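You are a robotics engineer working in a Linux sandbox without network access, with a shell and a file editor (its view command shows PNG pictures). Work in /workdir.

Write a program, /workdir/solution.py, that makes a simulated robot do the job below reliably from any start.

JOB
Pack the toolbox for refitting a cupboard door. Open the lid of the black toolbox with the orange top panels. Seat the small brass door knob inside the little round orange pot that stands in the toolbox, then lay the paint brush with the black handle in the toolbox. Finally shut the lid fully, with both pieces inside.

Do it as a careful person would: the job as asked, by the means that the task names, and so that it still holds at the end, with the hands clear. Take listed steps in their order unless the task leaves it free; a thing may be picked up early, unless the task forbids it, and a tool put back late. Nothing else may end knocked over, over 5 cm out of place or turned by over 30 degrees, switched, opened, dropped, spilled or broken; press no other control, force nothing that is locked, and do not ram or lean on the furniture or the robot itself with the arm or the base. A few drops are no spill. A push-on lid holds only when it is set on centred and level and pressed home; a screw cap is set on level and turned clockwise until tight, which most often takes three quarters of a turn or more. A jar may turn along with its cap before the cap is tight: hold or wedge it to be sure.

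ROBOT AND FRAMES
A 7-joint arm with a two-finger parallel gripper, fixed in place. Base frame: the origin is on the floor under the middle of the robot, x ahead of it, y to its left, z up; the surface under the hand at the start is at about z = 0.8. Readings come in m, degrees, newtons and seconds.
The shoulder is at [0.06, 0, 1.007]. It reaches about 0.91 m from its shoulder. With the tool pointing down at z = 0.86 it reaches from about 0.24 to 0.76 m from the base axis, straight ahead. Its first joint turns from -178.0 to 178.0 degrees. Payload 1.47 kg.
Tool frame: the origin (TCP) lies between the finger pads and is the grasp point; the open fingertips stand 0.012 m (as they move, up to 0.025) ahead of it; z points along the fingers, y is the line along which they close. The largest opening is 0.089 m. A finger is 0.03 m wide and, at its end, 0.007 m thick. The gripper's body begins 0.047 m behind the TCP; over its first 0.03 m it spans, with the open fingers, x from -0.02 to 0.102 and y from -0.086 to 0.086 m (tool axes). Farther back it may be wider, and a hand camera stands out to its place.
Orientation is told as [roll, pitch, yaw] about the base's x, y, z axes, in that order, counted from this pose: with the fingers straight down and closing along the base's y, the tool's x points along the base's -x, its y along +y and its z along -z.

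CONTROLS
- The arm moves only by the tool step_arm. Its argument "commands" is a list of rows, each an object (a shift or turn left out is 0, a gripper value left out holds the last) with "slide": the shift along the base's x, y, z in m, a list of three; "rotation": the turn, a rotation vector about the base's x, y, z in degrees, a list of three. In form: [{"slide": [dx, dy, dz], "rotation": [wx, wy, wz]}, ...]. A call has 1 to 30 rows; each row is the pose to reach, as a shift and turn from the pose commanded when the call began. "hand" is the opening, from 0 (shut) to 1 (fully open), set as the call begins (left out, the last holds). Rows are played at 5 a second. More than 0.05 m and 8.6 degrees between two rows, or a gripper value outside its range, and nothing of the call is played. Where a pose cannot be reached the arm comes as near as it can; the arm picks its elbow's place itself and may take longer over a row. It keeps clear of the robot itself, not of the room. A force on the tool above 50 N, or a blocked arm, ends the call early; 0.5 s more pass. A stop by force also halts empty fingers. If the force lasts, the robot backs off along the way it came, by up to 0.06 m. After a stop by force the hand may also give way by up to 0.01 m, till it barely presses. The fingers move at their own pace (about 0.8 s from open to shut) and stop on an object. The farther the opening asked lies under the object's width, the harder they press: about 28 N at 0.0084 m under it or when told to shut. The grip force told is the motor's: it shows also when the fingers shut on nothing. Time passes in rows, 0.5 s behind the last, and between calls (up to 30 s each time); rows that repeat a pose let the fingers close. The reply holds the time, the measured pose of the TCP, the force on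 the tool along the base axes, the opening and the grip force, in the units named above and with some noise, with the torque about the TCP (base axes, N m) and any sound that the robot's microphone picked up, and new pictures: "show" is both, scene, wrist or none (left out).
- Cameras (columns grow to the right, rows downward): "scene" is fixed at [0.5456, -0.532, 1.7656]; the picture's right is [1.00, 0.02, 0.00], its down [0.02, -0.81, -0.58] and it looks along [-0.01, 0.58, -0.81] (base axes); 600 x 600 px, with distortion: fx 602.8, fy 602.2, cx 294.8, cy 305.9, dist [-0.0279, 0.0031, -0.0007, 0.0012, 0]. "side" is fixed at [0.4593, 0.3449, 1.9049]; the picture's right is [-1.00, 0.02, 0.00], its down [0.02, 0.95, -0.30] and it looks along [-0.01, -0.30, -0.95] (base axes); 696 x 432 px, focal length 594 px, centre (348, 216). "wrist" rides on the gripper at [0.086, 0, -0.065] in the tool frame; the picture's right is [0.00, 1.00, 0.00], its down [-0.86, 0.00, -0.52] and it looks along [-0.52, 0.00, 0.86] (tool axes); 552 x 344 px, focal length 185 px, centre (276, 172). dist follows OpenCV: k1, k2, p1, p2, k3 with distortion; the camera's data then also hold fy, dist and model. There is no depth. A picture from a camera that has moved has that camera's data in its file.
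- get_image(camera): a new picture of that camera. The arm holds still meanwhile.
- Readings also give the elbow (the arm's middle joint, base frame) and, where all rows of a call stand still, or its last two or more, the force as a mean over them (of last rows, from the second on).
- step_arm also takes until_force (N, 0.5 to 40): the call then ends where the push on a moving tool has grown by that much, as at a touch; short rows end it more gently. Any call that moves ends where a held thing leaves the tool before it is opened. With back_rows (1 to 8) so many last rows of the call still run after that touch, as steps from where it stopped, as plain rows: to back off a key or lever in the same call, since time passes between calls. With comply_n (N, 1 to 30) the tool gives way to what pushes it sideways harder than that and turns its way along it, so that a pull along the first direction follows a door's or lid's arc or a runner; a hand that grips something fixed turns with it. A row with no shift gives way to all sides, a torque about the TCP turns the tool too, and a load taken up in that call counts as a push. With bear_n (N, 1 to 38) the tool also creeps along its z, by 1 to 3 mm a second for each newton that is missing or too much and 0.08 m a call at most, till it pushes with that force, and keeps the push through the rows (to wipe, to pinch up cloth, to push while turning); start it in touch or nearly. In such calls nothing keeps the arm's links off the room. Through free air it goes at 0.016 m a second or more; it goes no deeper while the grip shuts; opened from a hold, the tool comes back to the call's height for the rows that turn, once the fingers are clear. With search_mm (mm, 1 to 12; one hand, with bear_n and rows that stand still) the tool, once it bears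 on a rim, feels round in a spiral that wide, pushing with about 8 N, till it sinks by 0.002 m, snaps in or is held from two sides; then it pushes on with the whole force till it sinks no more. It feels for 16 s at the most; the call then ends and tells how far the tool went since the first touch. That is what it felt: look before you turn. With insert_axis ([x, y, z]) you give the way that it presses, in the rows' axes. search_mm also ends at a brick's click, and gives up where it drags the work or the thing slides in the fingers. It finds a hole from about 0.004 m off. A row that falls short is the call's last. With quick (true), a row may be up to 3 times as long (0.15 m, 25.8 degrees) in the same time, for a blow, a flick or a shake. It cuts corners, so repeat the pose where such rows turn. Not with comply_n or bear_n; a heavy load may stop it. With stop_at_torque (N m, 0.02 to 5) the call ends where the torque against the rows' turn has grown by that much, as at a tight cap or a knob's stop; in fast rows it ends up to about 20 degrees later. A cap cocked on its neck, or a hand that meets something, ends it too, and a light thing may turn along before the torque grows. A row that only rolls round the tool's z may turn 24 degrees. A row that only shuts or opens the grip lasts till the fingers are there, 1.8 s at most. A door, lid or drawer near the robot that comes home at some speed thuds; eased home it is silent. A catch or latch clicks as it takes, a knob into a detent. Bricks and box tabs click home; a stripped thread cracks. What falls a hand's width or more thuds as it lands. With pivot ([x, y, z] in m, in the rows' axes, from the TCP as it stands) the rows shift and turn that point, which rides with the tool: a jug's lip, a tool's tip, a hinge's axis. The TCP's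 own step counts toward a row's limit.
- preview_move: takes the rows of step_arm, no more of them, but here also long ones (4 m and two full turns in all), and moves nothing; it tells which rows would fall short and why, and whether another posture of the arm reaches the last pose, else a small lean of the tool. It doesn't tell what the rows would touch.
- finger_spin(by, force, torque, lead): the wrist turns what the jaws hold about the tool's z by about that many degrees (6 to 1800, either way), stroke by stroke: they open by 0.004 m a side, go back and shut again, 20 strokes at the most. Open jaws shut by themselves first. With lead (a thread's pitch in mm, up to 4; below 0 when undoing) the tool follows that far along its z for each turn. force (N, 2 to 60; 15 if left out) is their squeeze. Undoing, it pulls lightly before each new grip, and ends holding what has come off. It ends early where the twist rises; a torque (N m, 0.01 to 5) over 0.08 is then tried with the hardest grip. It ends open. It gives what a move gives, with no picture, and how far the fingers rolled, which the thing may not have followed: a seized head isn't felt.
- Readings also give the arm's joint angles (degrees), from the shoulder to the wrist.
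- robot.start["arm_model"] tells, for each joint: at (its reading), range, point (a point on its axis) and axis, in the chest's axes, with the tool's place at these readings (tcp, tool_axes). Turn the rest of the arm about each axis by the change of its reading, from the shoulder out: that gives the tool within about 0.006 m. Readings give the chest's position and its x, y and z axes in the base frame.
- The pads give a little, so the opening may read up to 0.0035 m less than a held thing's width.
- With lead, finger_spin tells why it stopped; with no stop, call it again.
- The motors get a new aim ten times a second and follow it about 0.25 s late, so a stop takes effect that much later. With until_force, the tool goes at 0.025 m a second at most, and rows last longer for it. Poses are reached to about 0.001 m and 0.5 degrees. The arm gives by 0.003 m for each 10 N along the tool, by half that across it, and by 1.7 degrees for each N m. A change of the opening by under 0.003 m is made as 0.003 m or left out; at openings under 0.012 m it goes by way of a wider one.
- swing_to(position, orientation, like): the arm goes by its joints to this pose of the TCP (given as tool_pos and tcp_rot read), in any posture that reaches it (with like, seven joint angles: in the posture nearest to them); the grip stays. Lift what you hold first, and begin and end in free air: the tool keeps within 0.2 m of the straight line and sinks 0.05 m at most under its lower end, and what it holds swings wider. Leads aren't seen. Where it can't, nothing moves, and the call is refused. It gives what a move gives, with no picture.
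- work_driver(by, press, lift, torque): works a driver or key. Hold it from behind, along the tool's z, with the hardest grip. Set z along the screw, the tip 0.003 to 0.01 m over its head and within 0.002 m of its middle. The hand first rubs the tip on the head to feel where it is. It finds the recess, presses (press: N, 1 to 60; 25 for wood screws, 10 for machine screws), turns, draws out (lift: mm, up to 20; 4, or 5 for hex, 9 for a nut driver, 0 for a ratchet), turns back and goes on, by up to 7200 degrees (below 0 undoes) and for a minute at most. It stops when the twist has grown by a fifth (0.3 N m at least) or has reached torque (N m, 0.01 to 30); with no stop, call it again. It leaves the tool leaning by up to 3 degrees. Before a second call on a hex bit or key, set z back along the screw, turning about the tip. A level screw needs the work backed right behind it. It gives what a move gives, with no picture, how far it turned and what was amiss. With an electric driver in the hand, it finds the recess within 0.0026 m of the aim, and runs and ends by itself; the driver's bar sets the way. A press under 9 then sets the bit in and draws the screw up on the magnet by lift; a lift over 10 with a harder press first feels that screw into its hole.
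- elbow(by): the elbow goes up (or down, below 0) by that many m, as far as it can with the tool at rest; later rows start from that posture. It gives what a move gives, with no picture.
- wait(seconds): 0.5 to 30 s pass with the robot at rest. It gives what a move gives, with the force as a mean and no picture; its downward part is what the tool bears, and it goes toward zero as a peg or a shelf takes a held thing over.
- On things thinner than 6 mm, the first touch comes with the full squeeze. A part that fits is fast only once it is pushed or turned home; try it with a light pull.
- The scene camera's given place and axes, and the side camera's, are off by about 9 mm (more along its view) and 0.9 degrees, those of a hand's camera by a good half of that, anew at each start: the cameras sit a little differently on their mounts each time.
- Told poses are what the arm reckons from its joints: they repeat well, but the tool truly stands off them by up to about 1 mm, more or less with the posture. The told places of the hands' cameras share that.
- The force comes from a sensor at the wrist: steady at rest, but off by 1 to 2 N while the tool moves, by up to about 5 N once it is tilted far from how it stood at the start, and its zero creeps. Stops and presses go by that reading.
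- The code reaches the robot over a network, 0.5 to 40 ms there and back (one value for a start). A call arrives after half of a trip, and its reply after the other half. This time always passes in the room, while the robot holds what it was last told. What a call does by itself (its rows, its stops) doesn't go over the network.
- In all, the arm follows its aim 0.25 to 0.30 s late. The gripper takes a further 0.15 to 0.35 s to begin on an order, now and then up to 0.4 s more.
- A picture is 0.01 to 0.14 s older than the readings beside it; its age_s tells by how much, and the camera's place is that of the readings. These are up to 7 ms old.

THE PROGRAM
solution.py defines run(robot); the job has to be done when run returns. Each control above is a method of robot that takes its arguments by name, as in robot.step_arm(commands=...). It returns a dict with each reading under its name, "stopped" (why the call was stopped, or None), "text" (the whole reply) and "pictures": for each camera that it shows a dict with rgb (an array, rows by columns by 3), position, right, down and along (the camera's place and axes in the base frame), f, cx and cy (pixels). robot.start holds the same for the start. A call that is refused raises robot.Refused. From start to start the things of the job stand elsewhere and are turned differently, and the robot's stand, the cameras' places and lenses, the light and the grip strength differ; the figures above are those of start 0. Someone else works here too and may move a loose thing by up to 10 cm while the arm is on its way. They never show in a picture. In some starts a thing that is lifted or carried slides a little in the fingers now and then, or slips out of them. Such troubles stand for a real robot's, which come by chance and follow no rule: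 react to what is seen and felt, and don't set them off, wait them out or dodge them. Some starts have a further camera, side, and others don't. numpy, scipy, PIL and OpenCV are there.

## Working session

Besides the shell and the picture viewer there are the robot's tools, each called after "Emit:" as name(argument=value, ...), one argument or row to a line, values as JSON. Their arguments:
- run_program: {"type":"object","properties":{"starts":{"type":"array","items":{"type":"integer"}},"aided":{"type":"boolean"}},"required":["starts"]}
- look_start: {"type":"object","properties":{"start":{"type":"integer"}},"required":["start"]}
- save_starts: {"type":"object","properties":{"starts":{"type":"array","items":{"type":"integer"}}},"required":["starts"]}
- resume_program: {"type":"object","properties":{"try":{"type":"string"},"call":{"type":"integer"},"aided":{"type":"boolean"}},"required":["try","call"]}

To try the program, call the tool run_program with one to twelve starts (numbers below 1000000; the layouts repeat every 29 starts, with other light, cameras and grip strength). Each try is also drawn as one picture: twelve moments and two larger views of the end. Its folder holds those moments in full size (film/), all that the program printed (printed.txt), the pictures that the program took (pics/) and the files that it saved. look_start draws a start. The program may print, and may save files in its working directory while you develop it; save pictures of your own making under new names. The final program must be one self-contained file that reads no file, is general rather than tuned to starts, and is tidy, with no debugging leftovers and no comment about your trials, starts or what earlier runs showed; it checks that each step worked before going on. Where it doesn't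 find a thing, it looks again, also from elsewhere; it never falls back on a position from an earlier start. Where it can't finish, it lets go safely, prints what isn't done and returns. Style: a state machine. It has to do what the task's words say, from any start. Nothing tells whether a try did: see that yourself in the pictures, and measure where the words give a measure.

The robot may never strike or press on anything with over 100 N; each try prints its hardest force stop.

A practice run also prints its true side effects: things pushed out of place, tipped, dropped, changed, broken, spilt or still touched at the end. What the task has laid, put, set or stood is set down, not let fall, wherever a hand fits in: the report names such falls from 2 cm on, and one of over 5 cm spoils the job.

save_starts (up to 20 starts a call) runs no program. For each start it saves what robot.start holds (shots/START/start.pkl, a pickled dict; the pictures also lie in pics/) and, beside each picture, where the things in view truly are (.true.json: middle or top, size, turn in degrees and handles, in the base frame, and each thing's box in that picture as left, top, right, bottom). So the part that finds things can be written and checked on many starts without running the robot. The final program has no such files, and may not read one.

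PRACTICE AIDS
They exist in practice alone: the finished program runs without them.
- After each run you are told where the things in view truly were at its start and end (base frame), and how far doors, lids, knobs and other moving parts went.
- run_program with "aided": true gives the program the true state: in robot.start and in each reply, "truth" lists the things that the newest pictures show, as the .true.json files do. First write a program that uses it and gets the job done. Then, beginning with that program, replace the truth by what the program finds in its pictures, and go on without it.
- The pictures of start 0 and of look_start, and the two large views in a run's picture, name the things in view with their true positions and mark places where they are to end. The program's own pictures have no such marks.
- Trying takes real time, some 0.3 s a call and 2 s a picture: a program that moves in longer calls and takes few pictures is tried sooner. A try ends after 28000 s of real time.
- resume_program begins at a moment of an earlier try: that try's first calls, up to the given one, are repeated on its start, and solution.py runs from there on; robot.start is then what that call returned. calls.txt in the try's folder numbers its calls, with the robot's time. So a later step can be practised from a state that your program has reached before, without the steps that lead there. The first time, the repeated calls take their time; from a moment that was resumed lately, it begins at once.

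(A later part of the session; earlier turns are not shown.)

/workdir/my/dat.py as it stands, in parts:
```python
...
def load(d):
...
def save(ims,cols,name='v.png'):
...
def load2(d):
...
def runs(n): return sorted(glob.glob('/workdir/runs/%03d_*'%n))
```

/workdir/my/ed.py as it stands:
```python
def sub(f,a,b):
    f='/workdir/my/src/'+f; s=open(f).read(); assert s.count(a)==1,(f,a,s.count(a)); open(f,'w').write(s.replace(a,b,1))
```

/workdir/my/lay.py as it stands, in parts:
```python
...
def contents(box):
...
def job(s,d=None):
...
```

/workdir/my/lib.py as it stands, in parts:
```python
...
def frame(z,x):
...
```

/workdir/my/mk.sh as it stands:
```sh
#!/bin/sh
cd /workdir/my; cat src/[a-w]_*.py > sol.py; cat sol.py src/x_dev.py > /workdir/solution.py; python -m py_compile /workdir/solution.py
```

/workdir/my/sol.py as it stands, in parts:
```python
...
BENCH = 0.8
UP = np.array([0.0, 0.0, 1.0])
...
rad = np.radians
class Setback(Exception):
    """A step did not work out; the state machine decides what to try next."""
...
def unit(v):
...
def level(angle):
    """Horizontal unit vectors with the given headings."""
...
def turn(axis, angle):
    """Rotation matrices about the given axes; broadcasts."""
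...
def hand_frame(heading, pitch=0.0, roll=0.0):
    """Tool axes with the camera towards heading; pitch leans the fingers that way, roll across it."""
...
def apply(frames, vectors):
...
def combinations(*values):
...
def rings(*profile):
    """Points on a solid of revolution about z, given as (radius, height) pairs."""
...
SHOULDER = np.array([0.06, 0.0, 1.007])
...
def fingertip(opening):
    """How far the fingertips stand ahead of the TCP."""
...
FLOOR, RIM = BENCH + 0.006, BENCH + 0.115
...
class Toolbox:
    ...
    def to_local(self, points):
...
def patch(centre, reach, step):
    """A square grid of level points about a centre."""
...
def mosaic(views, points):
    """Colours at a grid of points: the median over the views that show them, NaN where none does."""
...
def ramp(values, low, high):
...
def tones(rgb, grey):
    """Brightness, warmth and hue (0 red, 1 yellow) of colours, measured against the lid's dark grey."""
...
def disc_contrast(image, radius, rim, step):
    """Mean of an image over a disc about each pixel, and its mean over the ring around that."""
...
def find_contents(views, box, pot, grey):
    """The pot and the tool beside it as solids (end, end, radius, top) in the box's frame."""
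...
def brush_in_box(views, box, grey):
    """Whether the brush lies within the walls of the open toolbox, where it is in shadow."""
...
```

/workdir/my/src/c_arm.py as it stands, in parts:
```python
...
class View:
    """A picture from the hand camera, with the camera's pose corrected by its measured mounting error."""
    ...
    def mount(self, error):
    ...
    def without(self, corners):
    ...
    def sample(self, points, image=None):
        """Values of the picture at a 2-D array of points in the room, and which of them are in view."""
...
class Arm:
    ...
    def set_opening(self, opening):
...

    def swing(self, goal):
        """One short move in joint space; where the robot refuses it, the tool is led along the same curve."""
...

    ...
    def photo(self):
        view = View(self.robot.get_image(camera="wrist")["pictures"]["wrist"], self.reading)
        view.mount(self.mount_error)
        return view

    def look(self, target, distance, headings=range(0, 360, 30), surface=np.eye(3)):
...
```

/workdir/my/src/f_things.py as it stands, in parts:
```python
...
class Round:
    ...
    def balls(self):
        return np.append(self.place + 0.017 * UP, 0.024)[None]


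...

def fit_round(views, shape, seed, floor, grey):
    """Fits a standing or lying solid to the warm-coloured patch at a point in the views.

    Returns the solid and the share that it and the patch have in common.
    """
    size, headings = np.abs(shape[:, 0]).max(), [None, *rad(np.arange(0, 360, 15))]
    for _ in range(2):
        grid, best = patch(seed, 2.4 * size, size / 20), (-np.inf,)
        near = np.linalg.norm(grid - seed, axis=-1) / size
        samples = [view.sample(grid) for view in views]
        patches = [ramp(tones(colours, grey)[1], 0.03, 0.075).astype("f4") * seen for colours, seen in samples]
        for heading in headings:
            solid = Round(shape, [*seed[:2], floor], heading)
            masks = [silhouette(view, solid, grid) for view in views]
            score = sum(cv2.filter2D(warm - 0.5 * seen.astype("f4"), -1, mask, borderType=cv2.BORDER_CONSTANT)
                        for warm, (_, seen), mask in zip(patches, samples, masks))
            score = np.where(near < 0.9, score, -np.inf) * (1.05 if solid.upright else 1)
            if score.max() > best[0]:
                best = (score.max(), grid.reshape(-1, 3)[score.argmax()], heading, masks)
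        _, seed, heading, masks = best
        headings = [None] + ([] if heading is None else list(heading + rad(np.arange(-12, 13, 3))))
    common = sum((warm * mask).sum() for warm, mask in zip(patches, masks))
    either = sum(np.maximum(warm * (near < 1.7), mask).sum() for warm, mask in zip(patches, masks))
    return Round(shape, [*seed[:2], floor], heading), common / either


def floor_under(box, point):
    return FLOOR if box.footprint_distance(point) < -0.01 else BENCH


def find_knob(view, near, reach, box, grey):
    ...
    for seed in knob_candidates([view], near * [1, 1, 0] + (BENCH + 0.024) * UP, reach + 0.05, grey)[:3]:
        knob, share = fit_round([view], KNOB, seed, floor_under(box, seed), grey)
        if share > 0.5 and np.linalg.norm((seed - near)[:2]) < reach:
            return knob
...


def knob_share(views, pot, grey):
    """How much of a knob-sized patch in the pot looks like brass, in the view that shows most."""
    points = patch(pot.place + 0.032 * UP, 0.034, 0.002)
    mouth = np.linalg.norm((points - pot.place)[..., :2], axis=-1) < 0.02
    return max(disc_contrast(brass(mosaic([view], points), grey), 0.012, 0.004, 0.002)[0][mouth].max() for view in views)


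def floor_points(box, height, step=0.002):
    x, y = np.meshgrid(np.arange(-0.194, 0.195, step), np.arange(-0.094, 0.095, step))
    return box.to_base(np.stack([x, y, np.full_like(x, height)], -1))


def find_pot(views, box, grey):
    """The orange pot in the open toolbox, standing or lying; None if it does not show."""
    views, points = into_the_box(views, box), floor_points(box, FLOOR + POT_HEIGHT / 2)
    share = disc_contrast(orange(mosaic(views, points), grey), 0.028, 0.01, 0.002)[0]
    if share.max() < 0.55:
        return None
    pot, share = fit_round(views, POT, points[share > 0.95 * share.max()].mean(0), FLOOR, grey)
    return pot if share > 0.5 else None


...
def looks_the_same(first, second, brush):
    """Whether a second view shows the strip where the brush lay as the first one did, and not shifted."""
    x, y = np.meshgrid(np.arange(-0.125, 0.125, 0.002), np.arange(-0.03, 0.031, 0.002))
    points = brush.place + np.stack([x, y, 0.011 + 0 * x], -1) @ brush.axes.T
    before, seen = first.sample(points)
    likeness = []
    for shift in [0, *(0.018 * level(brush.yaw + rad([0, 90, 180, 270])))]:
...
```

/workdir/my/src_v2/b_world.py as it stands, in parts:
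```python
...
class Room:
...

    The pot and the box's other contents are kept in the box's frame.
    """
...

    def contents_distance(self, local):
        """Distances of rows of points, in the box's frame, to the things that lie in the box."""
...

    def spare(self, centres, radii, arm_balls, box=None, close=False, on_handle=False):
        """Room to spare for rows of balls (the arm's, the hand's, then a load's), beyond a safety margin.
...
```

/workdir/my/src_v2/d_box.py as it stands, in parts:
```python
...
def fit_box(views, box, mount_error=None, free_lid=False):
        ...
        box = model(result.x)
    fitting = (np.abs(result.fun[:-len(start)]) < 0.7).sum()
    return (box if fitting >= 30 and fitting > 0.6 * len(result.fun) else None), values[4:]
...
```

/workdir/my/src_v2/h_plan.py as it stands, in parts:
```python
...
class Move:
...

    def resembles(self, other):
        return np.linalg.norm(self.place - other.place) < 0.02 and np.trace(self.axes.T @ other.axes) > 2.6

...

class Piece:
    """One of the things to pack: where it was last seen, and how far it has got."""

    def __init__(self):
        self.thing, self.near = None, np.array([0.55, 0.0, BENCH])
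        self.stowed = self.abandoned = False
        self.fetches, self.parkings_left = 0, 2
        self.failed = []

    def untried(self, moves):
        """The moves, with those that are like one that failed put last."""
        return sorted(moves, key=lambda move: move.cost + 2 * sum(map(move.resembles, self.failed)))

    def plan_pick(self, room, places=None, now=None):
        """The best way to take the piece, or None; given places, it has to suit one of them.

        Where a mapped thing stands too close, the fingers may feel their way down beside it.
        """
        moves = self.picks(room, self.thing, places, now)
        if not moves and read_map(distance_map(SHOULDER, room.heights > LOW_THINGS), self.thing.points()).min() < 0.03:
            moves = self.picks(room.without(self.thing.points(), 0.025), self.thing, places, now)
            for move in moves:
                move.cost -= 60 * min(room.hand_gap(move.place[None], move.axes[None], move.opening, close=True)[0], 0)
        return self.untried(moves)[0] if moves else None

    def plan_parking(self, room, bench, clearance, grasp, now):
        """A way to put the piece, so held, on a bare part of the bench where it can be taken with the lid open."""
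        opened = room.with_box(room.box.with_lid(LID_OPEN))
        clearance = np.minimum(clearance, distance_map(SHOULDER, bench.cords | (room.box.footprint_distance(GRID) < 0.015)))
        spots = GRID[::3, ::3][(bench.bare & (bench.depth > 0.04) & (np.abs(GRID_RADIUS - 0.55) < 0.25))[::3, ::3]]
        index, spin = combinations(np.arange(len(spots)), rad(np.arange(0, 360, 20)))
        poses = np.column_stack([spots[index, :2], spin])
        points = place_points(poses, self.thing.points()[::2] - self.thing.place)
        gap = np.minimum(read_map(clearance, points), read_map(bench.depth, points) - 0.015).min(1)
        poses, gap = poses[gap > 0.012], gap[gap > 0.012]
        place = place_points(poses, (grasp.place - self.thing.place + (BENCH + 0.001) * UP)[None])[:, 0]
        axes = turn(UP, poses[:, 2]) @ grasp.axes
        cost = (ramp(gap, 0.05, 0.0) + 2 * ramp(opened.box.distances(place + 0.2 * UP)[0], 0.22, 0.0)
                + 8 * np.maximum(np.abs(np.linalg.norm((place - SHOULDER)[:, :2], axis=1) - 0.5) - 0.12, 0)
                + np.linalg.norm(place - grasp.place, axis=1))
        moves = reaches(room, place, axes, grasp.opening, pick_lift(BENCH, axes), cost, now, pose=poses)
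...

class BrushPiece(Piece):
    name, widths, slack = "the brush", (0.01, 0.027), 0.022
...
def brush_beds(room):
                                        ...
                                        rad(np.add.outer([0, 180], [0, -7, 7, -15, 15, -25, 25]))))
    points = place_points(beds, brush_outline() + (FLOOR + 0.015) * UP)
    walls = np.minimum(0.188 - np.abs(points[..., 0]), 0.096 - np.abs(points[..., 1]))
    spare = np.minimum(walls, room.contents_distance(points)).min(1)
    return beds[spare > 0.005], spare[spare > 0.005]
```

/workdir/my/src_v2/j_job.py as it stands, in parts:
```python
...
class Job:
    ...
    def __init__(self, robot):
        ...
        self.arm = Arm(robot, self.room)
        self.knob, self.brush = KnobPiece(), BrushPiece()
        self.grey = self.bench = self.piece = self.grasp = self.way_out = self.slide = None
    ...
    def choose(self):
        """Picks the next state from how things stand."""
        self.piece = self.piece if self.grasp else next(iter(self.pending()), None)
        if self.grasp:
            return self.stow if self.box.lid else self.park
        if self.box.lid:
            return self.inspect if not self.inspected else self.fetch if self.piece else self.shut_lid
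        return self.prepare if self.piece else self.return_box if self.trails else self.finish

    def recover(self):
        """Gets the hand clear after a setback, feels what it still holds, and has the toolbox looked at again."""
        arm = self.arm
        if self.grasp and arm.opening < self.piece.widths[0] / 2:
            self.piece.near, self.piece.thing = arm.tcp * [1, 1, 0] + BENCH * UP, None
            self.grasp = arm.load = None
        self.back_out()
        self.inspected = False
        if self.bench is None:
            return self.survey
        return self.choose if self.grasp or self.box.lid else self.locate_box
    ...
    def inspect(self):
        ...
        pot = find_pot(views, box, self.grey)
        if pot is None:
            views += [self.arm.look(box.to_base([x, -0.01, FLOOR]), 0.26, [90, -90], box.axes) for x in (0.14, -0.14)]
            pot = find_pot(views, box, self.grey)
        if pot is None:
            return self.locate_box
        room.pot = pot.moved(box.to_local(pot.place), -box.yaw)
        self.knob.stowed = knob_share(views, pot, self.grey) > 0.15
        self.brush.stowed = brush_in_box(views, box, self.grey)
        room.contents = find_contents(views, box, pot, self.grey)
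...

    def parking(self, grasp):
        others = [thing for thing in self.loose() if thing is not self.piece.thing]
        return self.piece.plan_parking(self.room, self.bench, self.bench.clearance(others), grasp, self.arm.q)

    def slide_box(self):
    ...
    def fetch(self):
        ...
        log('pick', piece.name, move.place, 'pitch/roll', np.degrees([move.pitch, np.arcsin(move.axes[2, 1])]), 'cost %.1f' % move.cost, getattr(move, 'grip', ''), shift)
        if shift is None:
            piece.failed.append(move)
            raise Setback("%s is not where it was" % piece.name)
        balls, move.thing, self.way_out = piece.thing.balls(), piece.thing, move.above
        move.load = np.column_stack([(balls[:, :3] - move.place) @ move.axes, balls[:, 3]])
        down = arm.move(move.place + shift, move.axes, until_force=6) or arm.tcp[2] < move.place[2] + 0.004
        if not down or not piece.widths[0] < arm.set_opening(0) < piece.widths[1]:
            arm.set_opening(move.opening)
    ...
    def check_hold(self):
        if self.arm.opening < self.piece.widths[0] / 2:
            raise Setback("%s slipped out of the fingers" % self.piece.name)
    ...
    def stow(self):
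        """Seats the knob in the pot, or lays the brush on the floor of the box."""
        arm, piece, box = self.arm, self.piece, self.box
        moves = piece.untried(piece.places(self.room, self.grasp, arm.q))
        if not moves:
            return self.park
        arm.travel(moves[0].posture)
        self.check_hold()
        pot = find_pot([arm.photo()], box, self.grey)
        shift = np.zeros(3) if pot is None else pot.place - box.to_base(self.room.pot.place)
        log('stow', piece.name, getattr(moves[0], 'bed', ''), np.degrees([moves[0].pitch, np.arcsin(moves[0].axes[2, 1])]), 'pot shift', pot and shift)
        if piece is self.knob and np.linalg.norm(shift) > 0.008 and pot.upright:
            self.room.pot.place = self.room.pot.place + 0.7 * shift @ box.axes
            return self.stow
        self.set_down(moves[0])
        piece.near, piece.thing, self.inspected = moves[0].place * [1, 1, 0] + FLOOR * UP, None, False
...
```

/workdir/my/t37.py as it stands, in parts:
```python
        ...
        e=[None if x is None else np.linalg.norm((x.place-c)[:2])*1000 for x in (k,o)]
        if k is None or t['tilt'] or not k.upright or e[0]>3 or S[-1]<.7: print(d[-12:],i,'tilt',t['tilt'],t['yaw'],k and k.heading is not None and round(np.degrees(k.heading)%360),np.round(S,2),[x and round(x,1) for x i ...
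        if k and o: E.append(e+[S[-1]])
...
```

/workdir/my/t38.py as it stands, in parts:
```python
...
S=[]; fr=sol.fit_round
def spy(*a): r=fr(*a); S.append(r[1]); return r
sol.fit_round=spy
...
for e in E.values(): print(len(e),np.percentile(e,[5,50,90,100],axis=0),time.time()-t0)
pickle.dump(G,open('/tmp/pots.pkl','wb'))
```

```bash
cd /workdir/my; cat > /tmp/e4.py <<'E'
from ed import sub
s=open('src/f_things.py').read()
i,j=s.index('def fit_round(view'),s.index('def floor_under')
s=s[:i]+'''def fit_round(views, shape, seed, floor, grey):
    """Fits a standing or lying solid to the warm-coloured patch at a point in the views; None if it does not fit."""
    size, headings = np.abs(shape[:, 0]).max(), [None, *rad(np.arange(0, 360, 15))]
    for _ in range(2):
        grid, best = patch(seed, 2.4 * size, size / 20), (-np.inf,)
        radius = np.linalg.norm(grid - seed, axis=-1) / size
        colours, seen = (np.array(a, "f4") for a in zip(*[view.sample(grid) for view in views]))
        warm = seen * ramp(tones(colours, grey)[1], 0.03, 0.075).astype("f4")
        for heading in headings:
            masks = np.array([silhouette(view, Round(shape, [*seed[:2], floor], heading), grid) for view in views])
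            score = sum(cv2.filter2D(evidence, -1, mask, borderType=cv2.BORDER_CONSTANT)
                        for evidence, mask in zip(warm - 0.5 * seen, masks))
            score = np.where(radius < 0.9, score, -np.inf) * (1.05 if heading is None else 1)
            if score.max() > best[0]:
                best = (score.max(), grid.reshape(-1, 3)[score.argmax()], heading, masks)
        _, seed, heading, masks = best
        headings = [None] + ([] if heading is None else list(heading + rad(np.arange(-12, 13, 3))))
    common, either = (warm * masks).sum(), np.maximum(warm * (radius < 1.7), masks * seen).sum()
    in_view = ((masks * seen).sum((1, 2)) > 0.8 * masks.sum((1, 2))).any()
    return Round(shape, [*seed[:2], floor], heading) if in_view and common > 0.5 * either else None


'''+s[j:]
open('src/f_things.py','w').write(s)
sub('f_things.py','''        knob, share = fit_round([view], KNOB, seed, floor_under(box, seed), grey)
        if share > 0.5 and np''','''        knob = fit_round([view], KNOB, seed, floor_under(box, seed), grey)
        if knob is not None and np''')
sub('f_things.py','''    pot, share = fit_round(views, POT, points[share > 0.95 * share.max()].mean(0), FLOOR, grey)
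    return pot if share > 0.5 else None''','''    return fit_round(views, POT, points[share > 0.95 * share.max()].mean(0), FLOOR, grey)''')
E
PYTHONPATH=. python /tmp/e4.py; ./mk.sh; sed -i 's/S.append(r\[1\])/S.append(1)/' t38.py t37.py; python t38.py; sed -i 's/e\[0\]>3 or/e[0]>4.5 or/' t37.py; python t37.py; cat > t39.py <<'E'
from dat import *
G=pickle.load(open('/tmp/pots.pkl','rb')); ims=[]
R={None:[],0:[],90:[]}
for name,i,vs,pot,grey,tilt in G:
    best=[]
    for v in vs:
        P=patch(pot.place+.026*UP,.04,.001); col=mosaic([v],P); 
        ang=np.degrees(np.arccos(unit(v.place-pot.place)[2]))
        if tilt==90 or tilt is None and len(R[None])<6: ims.append(cv2.resize(255*(np.nan_to_num(col)/255)**.5,None,fx=2,fy=2)); b,w,h=tones(cv2.blur(np.nan_to_num(col),(3,3)),grey); ims.append(cv2.resize(np.dstack([255*ramp(h,0,.8)*(w>.03)]*3),None,fx=2,fy=2))
    R[tilt if tilt is None else 90*(tilt>45)].append(round(float(knob_share(vs,pot,grey)),2))
print(R); save(ims,8)
E
python t39.py
```

```text
017_start114 inspect 23 tilt 0 177.0 False [1] [4.6, 3.6]
018_start118 inspect 23 tilt 89 102.0 18 [1] [2.6, 2.2]
019_start146 stow 35 tilt 0 44.0 None [1] [None, 3.5]
020_start183 stow 66 tilt 0 -85.0 False [1] [13.0, None]
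020_start186 stow 35 tilt 0 53.0 None [1] [None, 3.3]
70 [[0.59 1.   1.  ]
 [2.15 2.2  1.  ]
 [3.8  3.3  1.  ]
 [4.6  3.7  1.  ]] 18.70056462287903
22 [[0.81  0.925 1.   ]
 [2.15  2.2   1.   ]
 [3.48  3.18  1.   ]
 [4.3   3.6   1.   ]] 18.70089364051819
018_start134 30 tilt 90 178.0 270 [1] [np.float64(2.7), np.float64(3.2)] dist 0.28
020_start183 63 tilt 90 32.0 120 [1] [np.float64(2.1), np.float64(5.2)] dist 0.31
020_start183 64 tilt 90 32.0 120 [1] [np.float64(1.5), np.float64(1.6)] dist 0.28
020_start183 65 tilt 90 32.0 123 [1] [np.float64(2.2), np.float64(4.2)] dist 0.20
020_start195 32 tilt 90 -14.0 75 [1] [np.float64(0.4), np.float64(1.4)] dist 0.30
020_start195 33 tilt 90 -14.0 78 [1] [np.float64(0.7), np.float64(5.0)] dist 0.22
57 [[0.542  0.713  1.    ]
 [2.01   2.4108 1.    ]
 [3.4176 3.9474 1.    ]
 [4.1231 5.171  1.    ]] 11.06578516960144
{None: [0.0, 0.0, 0.0, 0.0, 0.0, 0.0, 0.0, 0.0, 0.0, 0.0, 0.0, 0.0, 0.0, 0.0, 0.0, 0.0, 0.0, 0.0, 0.0, 0.0, 0.0, 0.0, 0.0, 0.0, 0.0, 0.0, 0.0], 0: [0.99, 1.0, 0.71, 0.7, 0.98, 0.99, 1.0, 0.97, 1.0, 1.0, 1.0, 0.9, 0.9, 0.89, 0.81, 0.82, 0.6, 0.62, 0.59, 0.84, 0.81, 0.9, 0.91, 0.91, 0.7, 0.71, 0.98, 0.97, 0.95, 1.0, 0.88, 1.0, 0.96, 0.97, 0.83, 0.82, 0.75, 0.78], 90: [0.08, 0.07, 0.06, 0.07]}
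```

View /workdir/my/v.png

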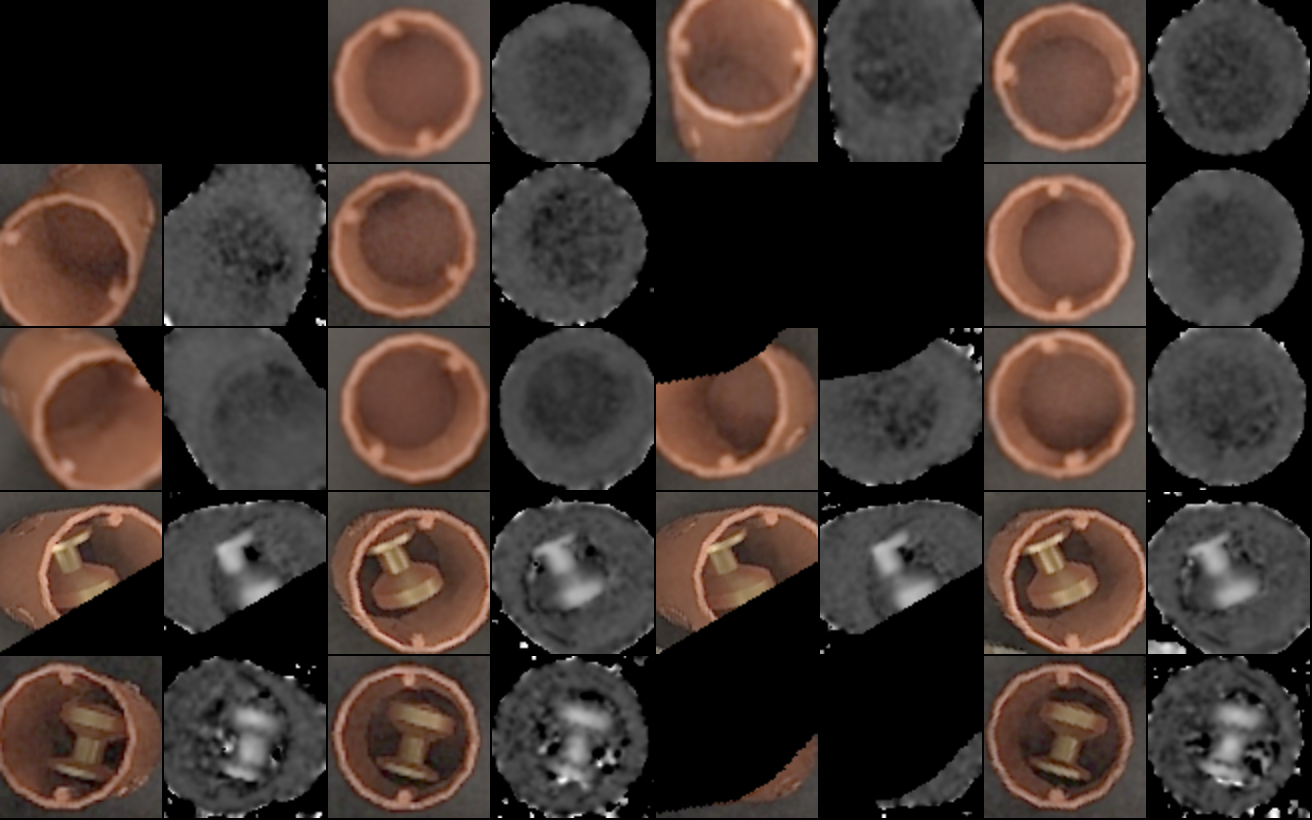

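```bash
cd /workdir/my; cat > /tmp/e5.py <<'E'
from ed import sub
# ---- perception
s=open('src/f_things.py').read()
i,j=s.index('def knob_share'),s.index('def floor_points')
s=s[:i]+'''def knob_share(views, pot, grey):
    """How much of a knob-sized patch in the pot is yellower than the pot, in the view that shows most."""
    points, shares = patch(pot.place + 0.028 * UP, 0.034, 0.001), []
    mouth = np.linalg.norm((points - pot.place)[..., :2], axis=-1) < 0.016
    for view in views:
        _, warm, hue = tones(cv2.blur(np.nan_to_num(mosaic([view], points)), (4, 4)), grey)
        shares.append(disc_contrast(ramp(hue, 0.4, 0.5) * ramp(warm, 0.05, 0.08), 0.014, 0.002, 0.001)[0][mouth].max())
    return max(shares)


def hollowness(view, pot):
    """How unevenly lit the end of a lying pot is that its heading points to: its mouth is, its base is not."""
    across, up, _ = np.moveaxis(patch(0, 0.026, 0.001), -1, 0)
    end = pot.place + POT_RADIUS * UP + POT_HEIGHT / 2 * level(pot.heading)
    colours, seen = view.sample(end + across[..., None] * level(pot.heading + np.pi / 2) + up[..., None] * UP)
    red = np.log(colours[..., 0] + 10)[seen & (np.hypot(across, up) < 0.026)]
    return np.subtract(*np.percentile(red, [90, 10])) if len(red) else 0.0


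'''+s[j:]
s=s.replace('''    x, y = np.meshgrid(np.arange(-0.125, 0.125, 0.002), np.arange(-0.03, 0.031, 0.002))
    points = brush.place + np.stack([x, y, 0.011 + 0 * x], -1) @ brush.axes.T
    before, seen = first.sample(points)
''','''    x, y = np.meshgrid(np.arange(-0.114, 0.115, 0.002), np.arange(-0.03, 0.031, 0.002))
    points = brush.place + np.stack([x, y, 0.011 + 0 * x], -1) @ brush.axes.T
    before, seen = first.sample(points)
    seen &= np.abs(y) < np.interp(x, *BRUSH_EDGE.T) + 0.005
''').replace('shows the strip where the brush lay as','shows the place where the brush lay as')
open('src/f_things.py','w').write(s)
sub('d_box.py','np.abs(result.fun[:-len(start)]) < 0.7','np.abs(result.fun[:-len(start)]) < 1.2')
# ---- arm
sub('c_arm.py','''    def swing(self, goal):''','''    def holds(self, width):
        """Whether something is still between the fingers; after a stop they are given time to shut."""
        return (self.robot.wait(seconds=0.8)["width"] if self.stopped else self.opening) > width / 2

    def swing(self, goal):''')
# ---- plans
s=open('src/h_plan.py').read()
i,j=s.index('class Piece:'),s.index('class BrushPiece')
s=s[:i]+'''class Piece:
    """A thing to be handled: where it was last seen, and how far it has got."""

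    def __init__(self, parkings):
        self.thing, self.near, self.doubted = None, np.array([0.55, 0.0, BENCH]), np.zeros(3)
        self.stowed = self.abandoned = False
        self.fetches, self.parkings_left = 0, parkings
        self.failed = []

    def untried(self, moves):
        """The moves, with those that are like one that failed put last."""
        return sorted(moves, key=lambda move: move.cost + 2 * sum(map(move.resembles, self.failed)))

    def plan_pick(self, room, places=None, now=None):
        """The best way to take the piece, or None; given places, it has to suit one of them.

        Where a mapped thing stands too close, the fingers may feel their way down beside it.
        """
        moves = self.picks(room, self.thing, places, now)
        if not moves and read_map(distance_map(SHOULDER, room.heights > LOW_THINGS), self.thing.points()).min() < 0.03:
            moves = self.picks(room.without(self.thing.points(), 0.025), self.thing, places, now)
            for move in moves:
                move.cost -= 60 * min(room.hand_gap(move.place[None], move.axes[None], move.opening, close=True)[0], 0)
        return self.untried(moves)[0] if moves else None

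    def attitudes(self, grasp):
        """Ways to stand the piece as it is held, best first: the thing, and the tool's place and axes on it."""
        return [(self.thing, grasp.place, grasp.axes)]

    def plan_parking(self, room, bench, clearance, grasp, now):
        """A way to put the piece, so held, on a bare part of the bench where it can be taken with the lid open."""
        opened = room.with_box(room.box.with_lid(LID_OPEN))
        clearance = np.minimum(clearance, distance_map(SHOULDER, bench.cords | (room.box.footprint_distance(GRID) < 0.015)))
        spots = GRID[::3, ::3][(bench.bare & (bench.depth > 0.04) & (np.abs(GRID_RADIUS - 0.55) < 0.25))[::3, ::3]]
        index, spin = combinations(np.arange(len(spots)), rad(np.arange(0, 360, 20)))
        poses, places = np.column_stack([spots[index, :2], spin]), self.places(opened)
        for thing, place, axes in self.attitudes(grasp):
            points = place_points(poses, thing.points()[::4] - thing.place)
            gap = np.minimum(read_map(clearance, points), read_map(bench.depth, points) - 0.015).min(1)
            free, gap = poses[gap > 0.012], gap[gap > 0.012]
            place = place_points(free, (place - thing.place + (BENCH + 0.001) * UP)[None])[:, 0]
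            axes = turn(UP, free[:, 2]) @ axes
            cost = (ramp(gap, 0.05, 0.0) + 2 * ramp(opened.box.distances(place + 0.2 * UP)[0], 0.22, 0.0)
                    + 8 * np.maximum(np.abs(np.linalg.norm((place - SHOULDER)[:, :2], axis=1) - 0.5) - 0.12, 0)
                    + np.linalg.norm(place - grasp.place, axis=1))
            chosen = []
            for move in self.untried(reaches(room, place, axes, grasp.opening, pick_lift(BENCH, axes), cost, now, pose=free)):
                if len(chosen) < 12 and not any(map(move.resembles, chosen)):
                    move.thing = thing.moved([*move.pose[:2], BENCH], move.pose[2])
                    move.cost += min([pick.cost for pick in self.picks(opened, move.thing, places, None)] + [np.inf])
                    chosen.append(move)
            chosen = [move for move in self.untried(chosen) if np.isfinite(move.cost)]
            if chosen:
                return chosen[0]
        return None


class KnobPiece(Piece):
    name, widths, slack = "the knob", (0.024, 0.049), 0.012
    find = staticmethod(find_knob)

    def recheck(self, first, second, box, grey):
        """How far the knob lies off its place in a second view; None if it has gone."""
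        seen = find_knob(second, self.thing.place, 0.03, box, grey)
        if seen is None or seen.upright != self.thing.upright or np.linalg.norm(seen.place - self.thing.place) > 0.012:
            return None
        return seen.place - self.thing.place

    def picks(self, room, knob, places, now):
        """Ways to take the knob by its head. If it lies, the best ones lean in from the head's end, to stand it up."""
        facing, pitch, roll, aside = combinations(rad(np.arange(0, 360, 15)), PITCHES, rad([0, -12, 12, -24, 24]), [0, -0.009, 0.009])
        heading = facing + (knob.heading or 0)
        axes = hand_frame(heading, pitch, roll)
        cost = 0.5 * pitch ** 2 + 0.3 * np.maximum(-pitch, 0) + 12 * roll ** 2 + 120 * np.abs(aside)
        if knob.upright:
            point, opening = (KNOB_HEAD - 0.005 * bool(self.failed)) * UP, 0.056
            cost += 0 if places is None else mismatch_cost(places, pitch, 2.0)
        else:
            point, opening = KNOB_WIDTH / 2 * UP + 0.004 * level(knob.heading), 0.06
            rights = (np.cos(facing) > 0.99) & (pitch < rad(-15)) | (np.cos(facing) < -0.99) & (pitch > rad(50))
            cost += 3 * ~rights + 3 * np.sin(2 * facing) ** 2
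        depth = np.minimum((point[2] - 0.002 - tip_drop(axes, KNOB_WIDTH)) / -axes[:, 2, 2], 0.007)
        place = knob.place + point + aside[:, None] * level(heading) - (fingertip(KNOB_WIDTH) - depth)[:, None] * axes[..., 2]
        return reaches(room, place, axes, opening, pick_lift(knob.place[2], axes), cost, now, pitch=pitch)

    def attitudes(self, grasp):
        """A knob that has fallen over is stood up again if the grip allows that; a little tilt rights itself."""
        knob, stood = self.thing, []
        for tilt in [] if knob.upright or abs(grasp.axes[:, 1] @ level(knob.heading)) > 0.3 else rad([90, 76]):
            spin = turn(np.cross(level(knob.heading), UP), tilt)
            grip = spin @ (grasp.place - knob.place - KNOB_WIDTH / 2 * UP)
            stood.append((Round(KNOB, knob.place), knob.place + 0.018 * UP + grip, spin @ grasp.axes))
        return stood + super().attitudes(grasp)

    def places(self, room, grasp=None, now=None):
        """Ways to hold the knob in the pot's mouth. As long as the pot has not been seen, either end of the box will do."""
        ends = [-0.6 * HALF_LENGTH, 0.6 * HALF_LENGTH] if room.pot is None else [room.pot.place[0]]
        x, heading, pitch, roll = combinations(ends, room.box.yaw + rad(np.arange(0, 360, 15)), PITCHES, rad([0, -10, 10, -20, 20]))
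        pot = room.box.to_base(np.column_stack([x, 0 * x + (0 if room.pot is None else room.pot.place[1]), 0 * x + FLOOR]))
        axes, tip = hand_frame(heading, pitch, roll), fingertip(KNOB_WIDTH)
        middle = apply(axes, 0.004 * UP if grasp is None else grasp.load[0, :3] * [1, 0, 1] - tip * UP)
        tips = pot - middle * [1, 1, 0] + (POT_HEIGHT + 0.002 + tip_drop(axes, KNOB_WIDTH + 0.006))[:, None] * UP
        cost = 1.5 * pitch ** 2 + 5 * roll ** 2 + (0 if grasp is None else 4 * (pitch - grasp.pitch) ** 2)
        return reaches(room, tips - tip * axes[..., 2], axes, KNOB_WIDTH + 0.006, 0.125 * UP, cost, now, pitch=pitch)


class PotPiece(Piece):
    """A pot that lies on its side is taken by its two ends, tilted past its tipping point and let down on its base."""
    name, widths, slack = "the pot", (0.036, 0.05), 0.012
    REACH = fingertip(POT_HEIGHT) + 0.011

    def picks(self, room, pot, places, now):
        side, pitch = combinations(rad([90, -90]), PITCHES)
        axes = hand_frame(pot.heading + side, pitch)
        cost = pitch ** 2 + [min([move.cost for move in places if move.side == s] + [np.inf]) for s in side]
        place = pot.place + POT_RADIUS * UP - self.REACH * axes[..., 2]
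        return reaches(room.without_pot(), place, axes, POT_HEIGHT + 0.02, 0.15 * UP, cost, now, side=side)

    def places(self, room, grasp=None, now=None):
        """Ways to tip the pot over so that it comes to stand as near to where it lay as there is room."""
        room, shifts = room.without_pot(), np.arange(-0.04, 0.041, 0.008)
        x, y, heading, tilt = combinations(shifts, shifts, rad(np.arange(0, 360, 15)), rad([44, 52, 60]))
        spot, tilted = room.pot.place + np.column_stack([x, y, 0 * x]), turn(UP, heading) @ turn([0, -1, 0], tilt)
        middle = spot + POT_RADIUS * level(heading) + apply(tilted, [POT_HEIGHT / 2, 0, POT_RADIUS])
        held = middle[:, None] + np.swapaxes(tilted @ (POT - POT_HEIGHT / 2 * UP)[:, ::-1].T, 1, 2)
        spare = room.floor_spare(np.concatenate([held, spot[:, None] + POT], 1))
        index, side, pitch = combinations(np.flatnonzero(spare > 0.002), rad([90, -90]) if grasp is None else [grasp.side], PITCHES[:-2])
        axes = room.box.axes @ tilted[index] @ hand_frame(side, pitch)
        cost = (30 * np.hypot(x, y) + 3 * (rad(60) - tilt) + ramp(spare, 0.012, 0))[index] + pitch ** 2
        place = room.box.to_base(middle[index]) - self.REACH * axes[..., 2]
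        return reaches(room, place, axes, POT_HEIGHT + 0.008, -0.17 * axes[..., 2], cost, now, side=side)


'''+s[j:]
s=s.replace('''    points = place_points(beds, brush_outline() + (FLOOR + 0.015) * UP)
    walls = np.minimum(0.188 - np.abs(points[..., 0]), 0.096 - np.abs(points[..., 1]))
    spare = np.minimum(walls, room.contents_distance(points)).min(1)
''','''    spare = room.floor_spare(place_points(beds, brush_outline() + (FLOOR + 0.015) * UP))
''')
open('src/h_plan.py','w').write(s)
sub('b_world.py','''    def contents_distance(self, local):''','''    def without_pot(self):
        room = copy.copy(self)
        room.contents = self.contents[1:]
        return room

    def contents_distance(self, local):''')
sub('b_world.py','''    def spare(self, centres,''','''    def floor_spare(self, local):
        """How far each row of points, in the box's frame, keeps from the box's walls and contents."""
        walls = np.minimum(0.188 - np.abs(local[..., 0]), 0.096 - np.abs(local[..., 1]))
        return np.minimum(walls, self.contents_distance(local)).min(1)

    def spare(self, centres,''')
sub('b_world.py',"The pot and the box's other contents are kept in the box's frame.","The pot and the box's contents, of which the pot is the first, are kept in the box's frame.")
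sub('f_things.py','''        return np.append(self.place + 0.017 * UP, 0.024)[None]''','''        points = self.points()
        middle = (points.min(0) + points.max(0)) / 2
        return np.append(middle, np.linalg.norm(points - middle, axis=1).max())[None]''')
# ---- job
sub('j_job.py','self.knob, self.brush = KnobPiece(), BrushPiece()','self.knob, self.brush, self.pot = KnobPiece(parkings=4), BrushPiece(parkings=2), PotPiece(parkings=0)')
sub('j_job.py','''        self.piece = self.piece if self.grasp else next(iter(self.pending()), None)
        if self.grasp:
            return self.stow if self.box.lid else self.park
        if self.box.lid:
            return self.inspect if not self.inspected else self.fetch if self.piece else self.shut_lid
        return self.prepare if self.piece else self.return_box if self.trails else self.finish
''','''        if self.grasp:
            return self.stow if self.box.lid else self.park
        self.piece = next(iter(self.pending()), None)
        if not self.box.lid:
            return self.prepare if self.piece else self.return_box if self.trails else self.finish
        if not self.inspected:
            return self.inspect
        if self.piece is self.knob and not self.room.pot.upright:
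            return self.fetch_pot
        return self.fetch if self.piece else self.shut_lid
''')
sub('j_job.py','if self.grasp and arm.opening < self.piece.widths[0] / 2:','if self.grasp and not arm.holds(self.piece.widths[0]):')
sub('j_job.py','if self.arm.opening < self.piece.widths[0] / 2:','if not self.arm.holds(self.piece.widths[0]):')
sub('j_job.py','knob_share(views, pot, self.grey) > 0.15','pot.upright and knob_share(views, pot, self.grey) > 0.06')
sub('j_job.py','''    def parking(self, grasp):
''','''    def parking(self, grasp):
        if not self.piece.parkings_left:
            return None
''')
sub('j_job.py','''        if shift is None:
            piece.failed.append(move)
            raise Setback("%s is not where it was" % piece.name)
        balls, move.thing, self.way_out = piece.thing.balls(), piece.thing, move.above
        move.load = np.column_stack([(balls[:, :3] - move.place) @ move.axes, balls[:, 3]])
        down = arm.move(move.place + shift, move.axes, until_force=6) or arm.tcp[2] < move.place[2] + 0.004
''','''        if shift is None and np.linalg.norm(piece.thing.place - piece.doubted) > 0.008:
            piece.doubted = piece.thing.place
            raise Setback("%s is not where it was" % piece.name)
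        self.take(move, 0 if shift is None else shift)
        return self.choose

    def fetch_pot(self):
        """Takes the pot if it lies on its side, after a look at each end to tell its mouth from its base."""
        arm, box, room = self.arm, self.box, self.room
        piece = self.piece = self.pot
        ends = [room.pot.moved(box.to_base(room.pot.place), box.yaw + spin) for spin in (0, np.pi)]
        views = [arm.look(end.place + 0.04 * UP, 0.22, surface=turn(level(end.heading + np.pi / 2), rad(30))) for end in ends]
        piece.thing = ends[np.argmax([hollowness(view, end) for view, end in zip(views, ends)])]
        log('hollow', [hollowness(view, end) for view, end in zip(views, ends)], np.degrees(piece.thing.heading - box.yaw))
        piece.fetches += 1
        move = piece.plan_pick(room, piece.places(room), arm.q)
        if move is None or piece.fetches > 4:
            print("the pot cannot be stood up")
            self.knob.abandoned = True
        else:
            arm.travel(move.posture)
            arm.set_opening(move.opening)
            self.take(move)
        return self.choose

    def take(self, move, shift=0):
        """Reaches down, shuts the fingers on the piece and lifts it."""
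        arm, piece = self.arm, self.piece
        balls, move.thing, self.way_out = piece.thing.balls(), piece.thing, move.above
        move.load = np.column_stack([(balls[:, :3] - move.place) @ move.axes, balls[:, 3]])
        down = arm.move(move.place + shift, move.axes, until_force=6) or arm.tcp[2] < move.place[2] + 0.004
''')
sub('j_job.py','''        self.back_out()
        self.check_hold()
        return self.choose
''','''        self.back_out()
        self.check_hold()
''')
sub('j_job.py','''        """Seats the knob in the pot, or lays the brush on the floor of the box."""
        arm, piece, box = self.arm, self.piece, self.box
        moves = piece.untried(piece.places(self.room, self.grasp, arm.q))
        if not moves:
            return self.park
        arm.travel(moves[0].posture)
        self.check_hold()
        pot = find_pot([arm.photo()], box, self.grey)
        shift = np.zeros(3) if pot is None else pot.place - box.to_base(self.room.pot.place)
        log('stow', piece.name, getattr(moves[0], 'bed', ''), np.degrees([moves[0].pitch, np.arcsin(moves[0].axes[2, 1])]), 'pot shift', pot and shift)
        if piece is self.knob and np.linalg.norm(shift) > 0.008 and pot.upright:
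            self.room.pot.place = self.room.pot.place + 0.7 * shift @ box.axes
            return self.stow
''','''        """Seats the knob in the pot, or puts the brush or the pot on the floor of the box."""
        arm, piece = self.arm, self.piece
        moves = piece.untried(piece.places(self.room, self.grasp, arm.q))
        if not moves or piece is self.knob and not piece.thing.upright and self.parking(self.grasp):
            return self.park
        arm.travel(moves[0].posture)
        self.check_hold()
        log('stow', piece.name, getattr(moves[0], 'bed', ''), np.degrees(np.arcsin(moves[0].axes[2, :2])), 'cost %.1f' % moves[0].cost)
''')
E
PYTHONPATH=. python /tmp/e5.py; ./mk.sh; python t39.py; python t33.py 2>&1 | cut -c1-50
```

```text
{None: [0.0, 0.0, 0.0, 0.0, 0.0, 0.0, 0.0, 0.0, 0.0, 0.0, 0.0, 0.0, 0.0, 0.0, 0.0, 0.0, 0.0, 0.0, 0.0, 0.0, 0.0, 0.0, 0.0, 0.0, 0.0, 0.0, 0.0], 0: [1.0, 1.0, 1.0, 1.0, 1.0, 1.0, 1.0, 1.0, 1.0, 1.0, 1.0, 1.0, 1.0, 1.0, 1.0, 1.0, 1.0, 1.0, 1.0, 1.0, 1.0, 1.0, 1.0, 1.0, 1.0, 1.0, 1.0, 1.0, 1.0, 1.0, 1.0, 1.0, 1.0, 1.0, 1.0, 1.0, 1.0, 1.0], 90: [0.3, 0.31, 0.26, 0.28]}
019_start145 True [33, 34] 3443 0.91 h/roll [10.  
019_start145 True [38, 39] 2614 0.97 roll [ 10. -1
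019_start146 True [33, 34] 3501 0.96 h/roll [20.  
019_start158 True [32, 33] 3458 0.74 pitch/roll [-
019_start158 True [36, 37] 3022 0.95 h/roll [20.  
019_start162 True [33, 34] 3075 0.94 tch/roll [0. 
```

```bash
cd /workdir/my; cat > t40.py <<'E'
from dat import *
for d in sum([runs(n) for n in range(int(sys.argv[1]),int(sys.argv[2])+1)],[]):
    try: D=pickle.load(open(d+'/data.pkl','rb'))
    except Exception: continue
    last={}; ev=[]
    for i,(st,p,r,T) in enumerate(D['shots']):
        for t in T or []:
            if t['name'] in('toolbox lid','stirring stick','paper strip') or 'cord' in t['name'] or 'paper' in t['name']: continue
            k=(t['name'],tuple(t.get('size',[0]))[:2]); c=np.array(t['centre'])
            if sum((u['name'],tuple(u.get('size',[0]))[:2])==k for u in T)>1: continue
            if k in last and np.linalg.norm(last[k][1]-c)>.015:
                between={s[0] for s in D['shots'][last[k][0]:i+1]}
                if not (between&{'stow','seat_knob','lay_brush'} and ('knob' in k[0] or 'brush' in k[0])) and not(between&{'slide_box','return_box'} and k[0] in('toolbox','back box','cross screwdriver','cupboard knob','paint brush')): ev.append((k[0],last[k][0],i,D['shots'][last[k][0]][0],st,(c-last[k][1]).round(3).tolist()))
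            last[k]=(i,c)
    if ev: print(d[-12:],ev[:4])
E
python t40.py 16 20 | cut -c1-330
```

```text
018_start134 [('cartridge fuse', 8, 25, 'survey', 'fetch_knob', [0.105, 0.01, 0.0])]
018_start135 [('cartridge fuse', 8, 26, 'survey', 'fetch_knob', [0.105, 0.01, 0.0])]
019_start158 [('cupboard knob', 22, 23, 'fetch', 'open_lid', [-0.545, -0.119, 0.0])]
020_start183 [('cupboard knob', 40, 41, 'fetch', 'inspect', [-0.005, 0.05, -0.002]), ('cartridge fuse', 39, 50, 'fetch', 'fetch', [0.07, 0.0, 0.0]), ('cartridge fuse', 50, 64, 'fetch', 'fetch', [-0.07, 0.0, 0.0])]
020_start185 [('cupboard knob', 22, 23, 'fetch', 'fetch', [-0.31, -0.078, 0.0]), ('paint brush', 36, 37, 'fetch', 'open_lid', [-0.08, -0.397, 0.0])]
020_start192 [('paint brush', 22, 23, 'fetch', 'locate_box', [0.004, -0.016, 0.0]), ('paint brush', 27, 28, 'fetch', 'open_lid', [-0.072, -0.289, 0.0])]
020_start193 [('paint brush', 27, 28, 'fetch', 'open_lid', [-0.196, -0.571, 0.0])]
020_start195 [('cupboard knob', 29, 30, 'fetch', 'inspect', [0.008, 0.04, -0.002])]
```

```bash
cd /workdir/my; cat > /tmp/e6.py <<'E'
from ed import sub
sub('c_arm.py','''        view = View(self.robot.get_image(camera="wrist")["pictures"]["wrist"], self.reading)
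        view.mount(self.mount_error)
        return view
''','''        """A picture from the hand camera, with the gripper and what it holds masked out."""
        view = View(self.robot.get_image(camera="wrist")["pictures"]["wrist"], self.reading)
        view.mount(self.mount_error)
        if self.load is None:
            return view
        ball = rings((0.5, -0.9), (1, 0), (0.5, 0.9))
        return view.without(self.tcp + np.vstack([row[:3] + row[3] * ball for row in self.load]) @ self.axes.T)
''')
sub('j_job.py','''        if self.grasp:
            return self.stow if self.box.lid else self.park
        self.piece = next(iter(self.pending()), None)
        if not self.box.lid:
            return self.prepare if self.piece else self.return_box if self.trails else self.finish
        if not self.inspected:
            return self.inspect
''','''        if self.box.lid and not self.inspected and not (self.grasp and self.piece is self.pot):
            return self.inspect
        if self.grasp:
            return self.stow if self.box.lid else self.park
        self.piece = next(iter(self.pending()), None)
        if not self.box.lid:
            return self.prepare if self.piece else self.return_box if self.trails else self.finish
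''')
sub('j_job.py','''        if pot is None:
            return self.locate_box
''','''        if pot is None:
            self.visits["pot missing"] += 1
            if self.visits["pot missing"] < 4:
                return self.locate_box
            print("the pot was not found")
            self.knob.abandoned = self.brush.abandoned = True
            return self.finish if self.grasp else self.shut_lid
''')
sub('j_job.py','''        self.check_hold()
        log('stow',''','''        self.check_hold()
        pot = find_pot([arm.photo()], self.box, self.grey) if piece is self.knob else None
        shift = np.zeros(3) if pot is None else self.box.to_local(pot.place) - self.room.pot.place
        if np.linalg.norm(shift) > 0.008 and pot.upright:
            self.room.pot.place = self.room.pot.place + 0.7 * shift
            return self.stow
        log('stow', pot and shift,''')
sub('j_job.py','''        self.knob.stowed = pot.upright and knob_share(views, pot, self.grey) > 0.06
        self.brush.stowed = brush_in_box(views, box, self.grey)
''','''        if not self.grasp:
            self.knob.stowed = pot.upright and knob_share(views, pot, self.grey) > 0.08
            self.brush.stowed = brush_in_box(views, box, self.grey)
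''')
E
PYTHONPATH=. python /tmp/e6.py; ./mk.sh; cat > t41.py <<'E'
from lay import *
J=job(2); J.room.box=J.box.with_lid(LID_OPEN); box=J.box; R=J.room
V,D=load2('/workdir/runs/018_start118'); I=[v for v in V if v.state=='inspect']; p=find_pot(I,box,D['grey']); p.heading=box.yaw+rad(197)
R.pot=p.moved(box.to_local(p.place),-box.yaw); R.contents=find_contents(I,box,p,D['grey']); J.pot.thing=p
t=time.time(); P=J.pot.places(R); print(len(P),time.time()-t)
for m in P[:4]: print(m.cost,m.side,box.to_local(m.place),box.axes.T@m.axes[:,2],box.axes.T@m.axes[:,0])
m=J.pot.plan_pick(R,P,None); print(m and (m.cost,m.side,box.to_local(m.place),box.axes.T@m.axes[:,2],box.axes.T@m.axes[:,0]))
print(len(J.brush.places(R)))
# lying knobs
rng=np.random.default_rng(0)
for s in (0,2,8,11,13,18,19):
  J=job(s); J.room.box=J.box.with_lid(LID_OPEN); J.piece=J.knob; k0=J.knob.thing.place; out=[]
  for h in range(0,360,60):
    J.knob.thing=Round(KNOB,k0,rad(h)); t=time.time(); seq=''
    for n in range(3):
        m=J.knob.plan_pick(J.room,J.knob.places(J.room),None)
        if m is None: seq+='X'; break
        pk=J.parking(m)
        if pk is None: seq+='P'; break
        seq+='%d>%d'%(np.degrees(m.pitch),-np.degrees(np.arcsin(pk.axes[2,0]))*-1)+('U' if pk.thing.upright else 'L,'); J.knob.thing=pk.thing
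        if pk.thing.upright: break
    out.append(seq+' %.0fs'%(time.time()-t))
  print(s,k0[:2],out,flush=True)
E
OMP_NUM_THREADS=1 python t41.py
```

```text
274 0.5000495910644531
1.3639733706944182 -1.5707963267948966 [0.1089 0.0485 0.8645] [ 0.776   0.1736 -0.6063] [ 0.1368 -0.9848 -0.1069]
1.4633854174795307 -1.5707963267948966 [0.1009 0.0485 0.8645] [ 0.776   0.1736 -0.6063] [ 0.1368 -0.9848 -0.1069]
1.6108706251973852 -1.5707963267948966 [0.1078 0.0401 0.8694] [ 0.7057 -0.0093 -0.7084] [-0.1384 -0.9825 -0.1249]
1.6480484890387892 -1.5707963267948966 [0.0993 0.0364 0.8636] [ 0.8038  0.1387 -0.5785] [ 0.0171 -0.9774 -0.2106]
(np.float64(1.9782865995919399), np.float64(1.5707963267948966), array([0.1169, 0.0568, 0.8729]), array([-0.0508,  0.1661, -0.9848]), array([ 0.2879, -0.9418, -0.1736]))
2133
0 [0.336 0.273] ['-20>55U 5s', '-20>55U 5s', '-20>55U 5s', '-20>55U 5s', '-29>60U 5s', '-20>55U 5s']
2 [0.744 0.474] ['42>41L,20>19L,20>19L, 9s', '42>40L,20>19L,20>19L, 8s', '42>42L,-20>56U 6s', '-29>59U 3s', '54>-36U 3s', '42>42L,-20>55U 6s']
8 [ 0.9   -0.183] ['42>42L,-20>56U 6s', '42>42L,-20>55U 6s', '54>-36U 3s', '54>-35U 3s', '42>41L,-20>55U 6s', '54>52L,-20>55U 6s']
11 [ 0.915 -0.183] ['X 0s', 'X 0s', 'X 0s', 'X 0s', 'X 0s', 'X 0s']
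13 [ 0.837 -0.189] ['X 0s', 'X 0s', 'X 0s', 'X 0s', 'X 0s', 'X 0s']
18 [ 0.816 -0.216] ['20>19L,-20>55U 6s', '29>29L,-20>55U 7s', '10>9L,-20>55U 6s', '-20>56U 3s', '20>19L,-20>56U 7s', '20>19L,-20>55U 6s']
19 [ 0.819 -0.159] ['29>29L,-20>56U 4s', '29>29L,-20>55U 4s', '42>42L,-20>55U 4s', '-29>59U 2s', '-20>56U 2s', '29>29L,-20>55U 4s']
```

```bash
cd /workdir/my; cat > /tmp/e7.py <<'E'
from ed import sub
sub('h_plan.py','''    def resembles(self, other):
        return np.linalg.norm(self.place - other.place) < 0.02 and''','''    def resembles(self, other, within=0.02):
        return np.linalg.norm(self.place - other.place) < within and''')
sub('h_plan.py','if len(chosen) < 12 and not any(map(move.resembles, chosen)):','if len(chosen) < 16 and not any(move.resembles(other, 0.07) for other in chosen):')
E
PYTHONPATH=. python /tmp/e7.py; ./mk.sh; sed -i 's/for s in (0,2,8,11,13,18,19)/for s in (2,18)/' t41.py; OMP_NUM_THREADS=1 python t41.py | tail -2
```

```text
2 [0.744 0.474] ['42>42L,-29>59U 8s', '42>40L,-20>56U 8s', '42>41L,-20>55U 7s', '-29>59U 4s', '54>-36U 4s', '42>42L,-20>55U 8s']
18 [ 0.816 -0.216] ['20>19L,-20>55U 6s', '29>29L,-20>55U 7s', '10>9L,-20>55U 7s', '-20>56U 2s', '20>19L,-20>55U 6s', '20>19L,-20>55U 6s']
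```

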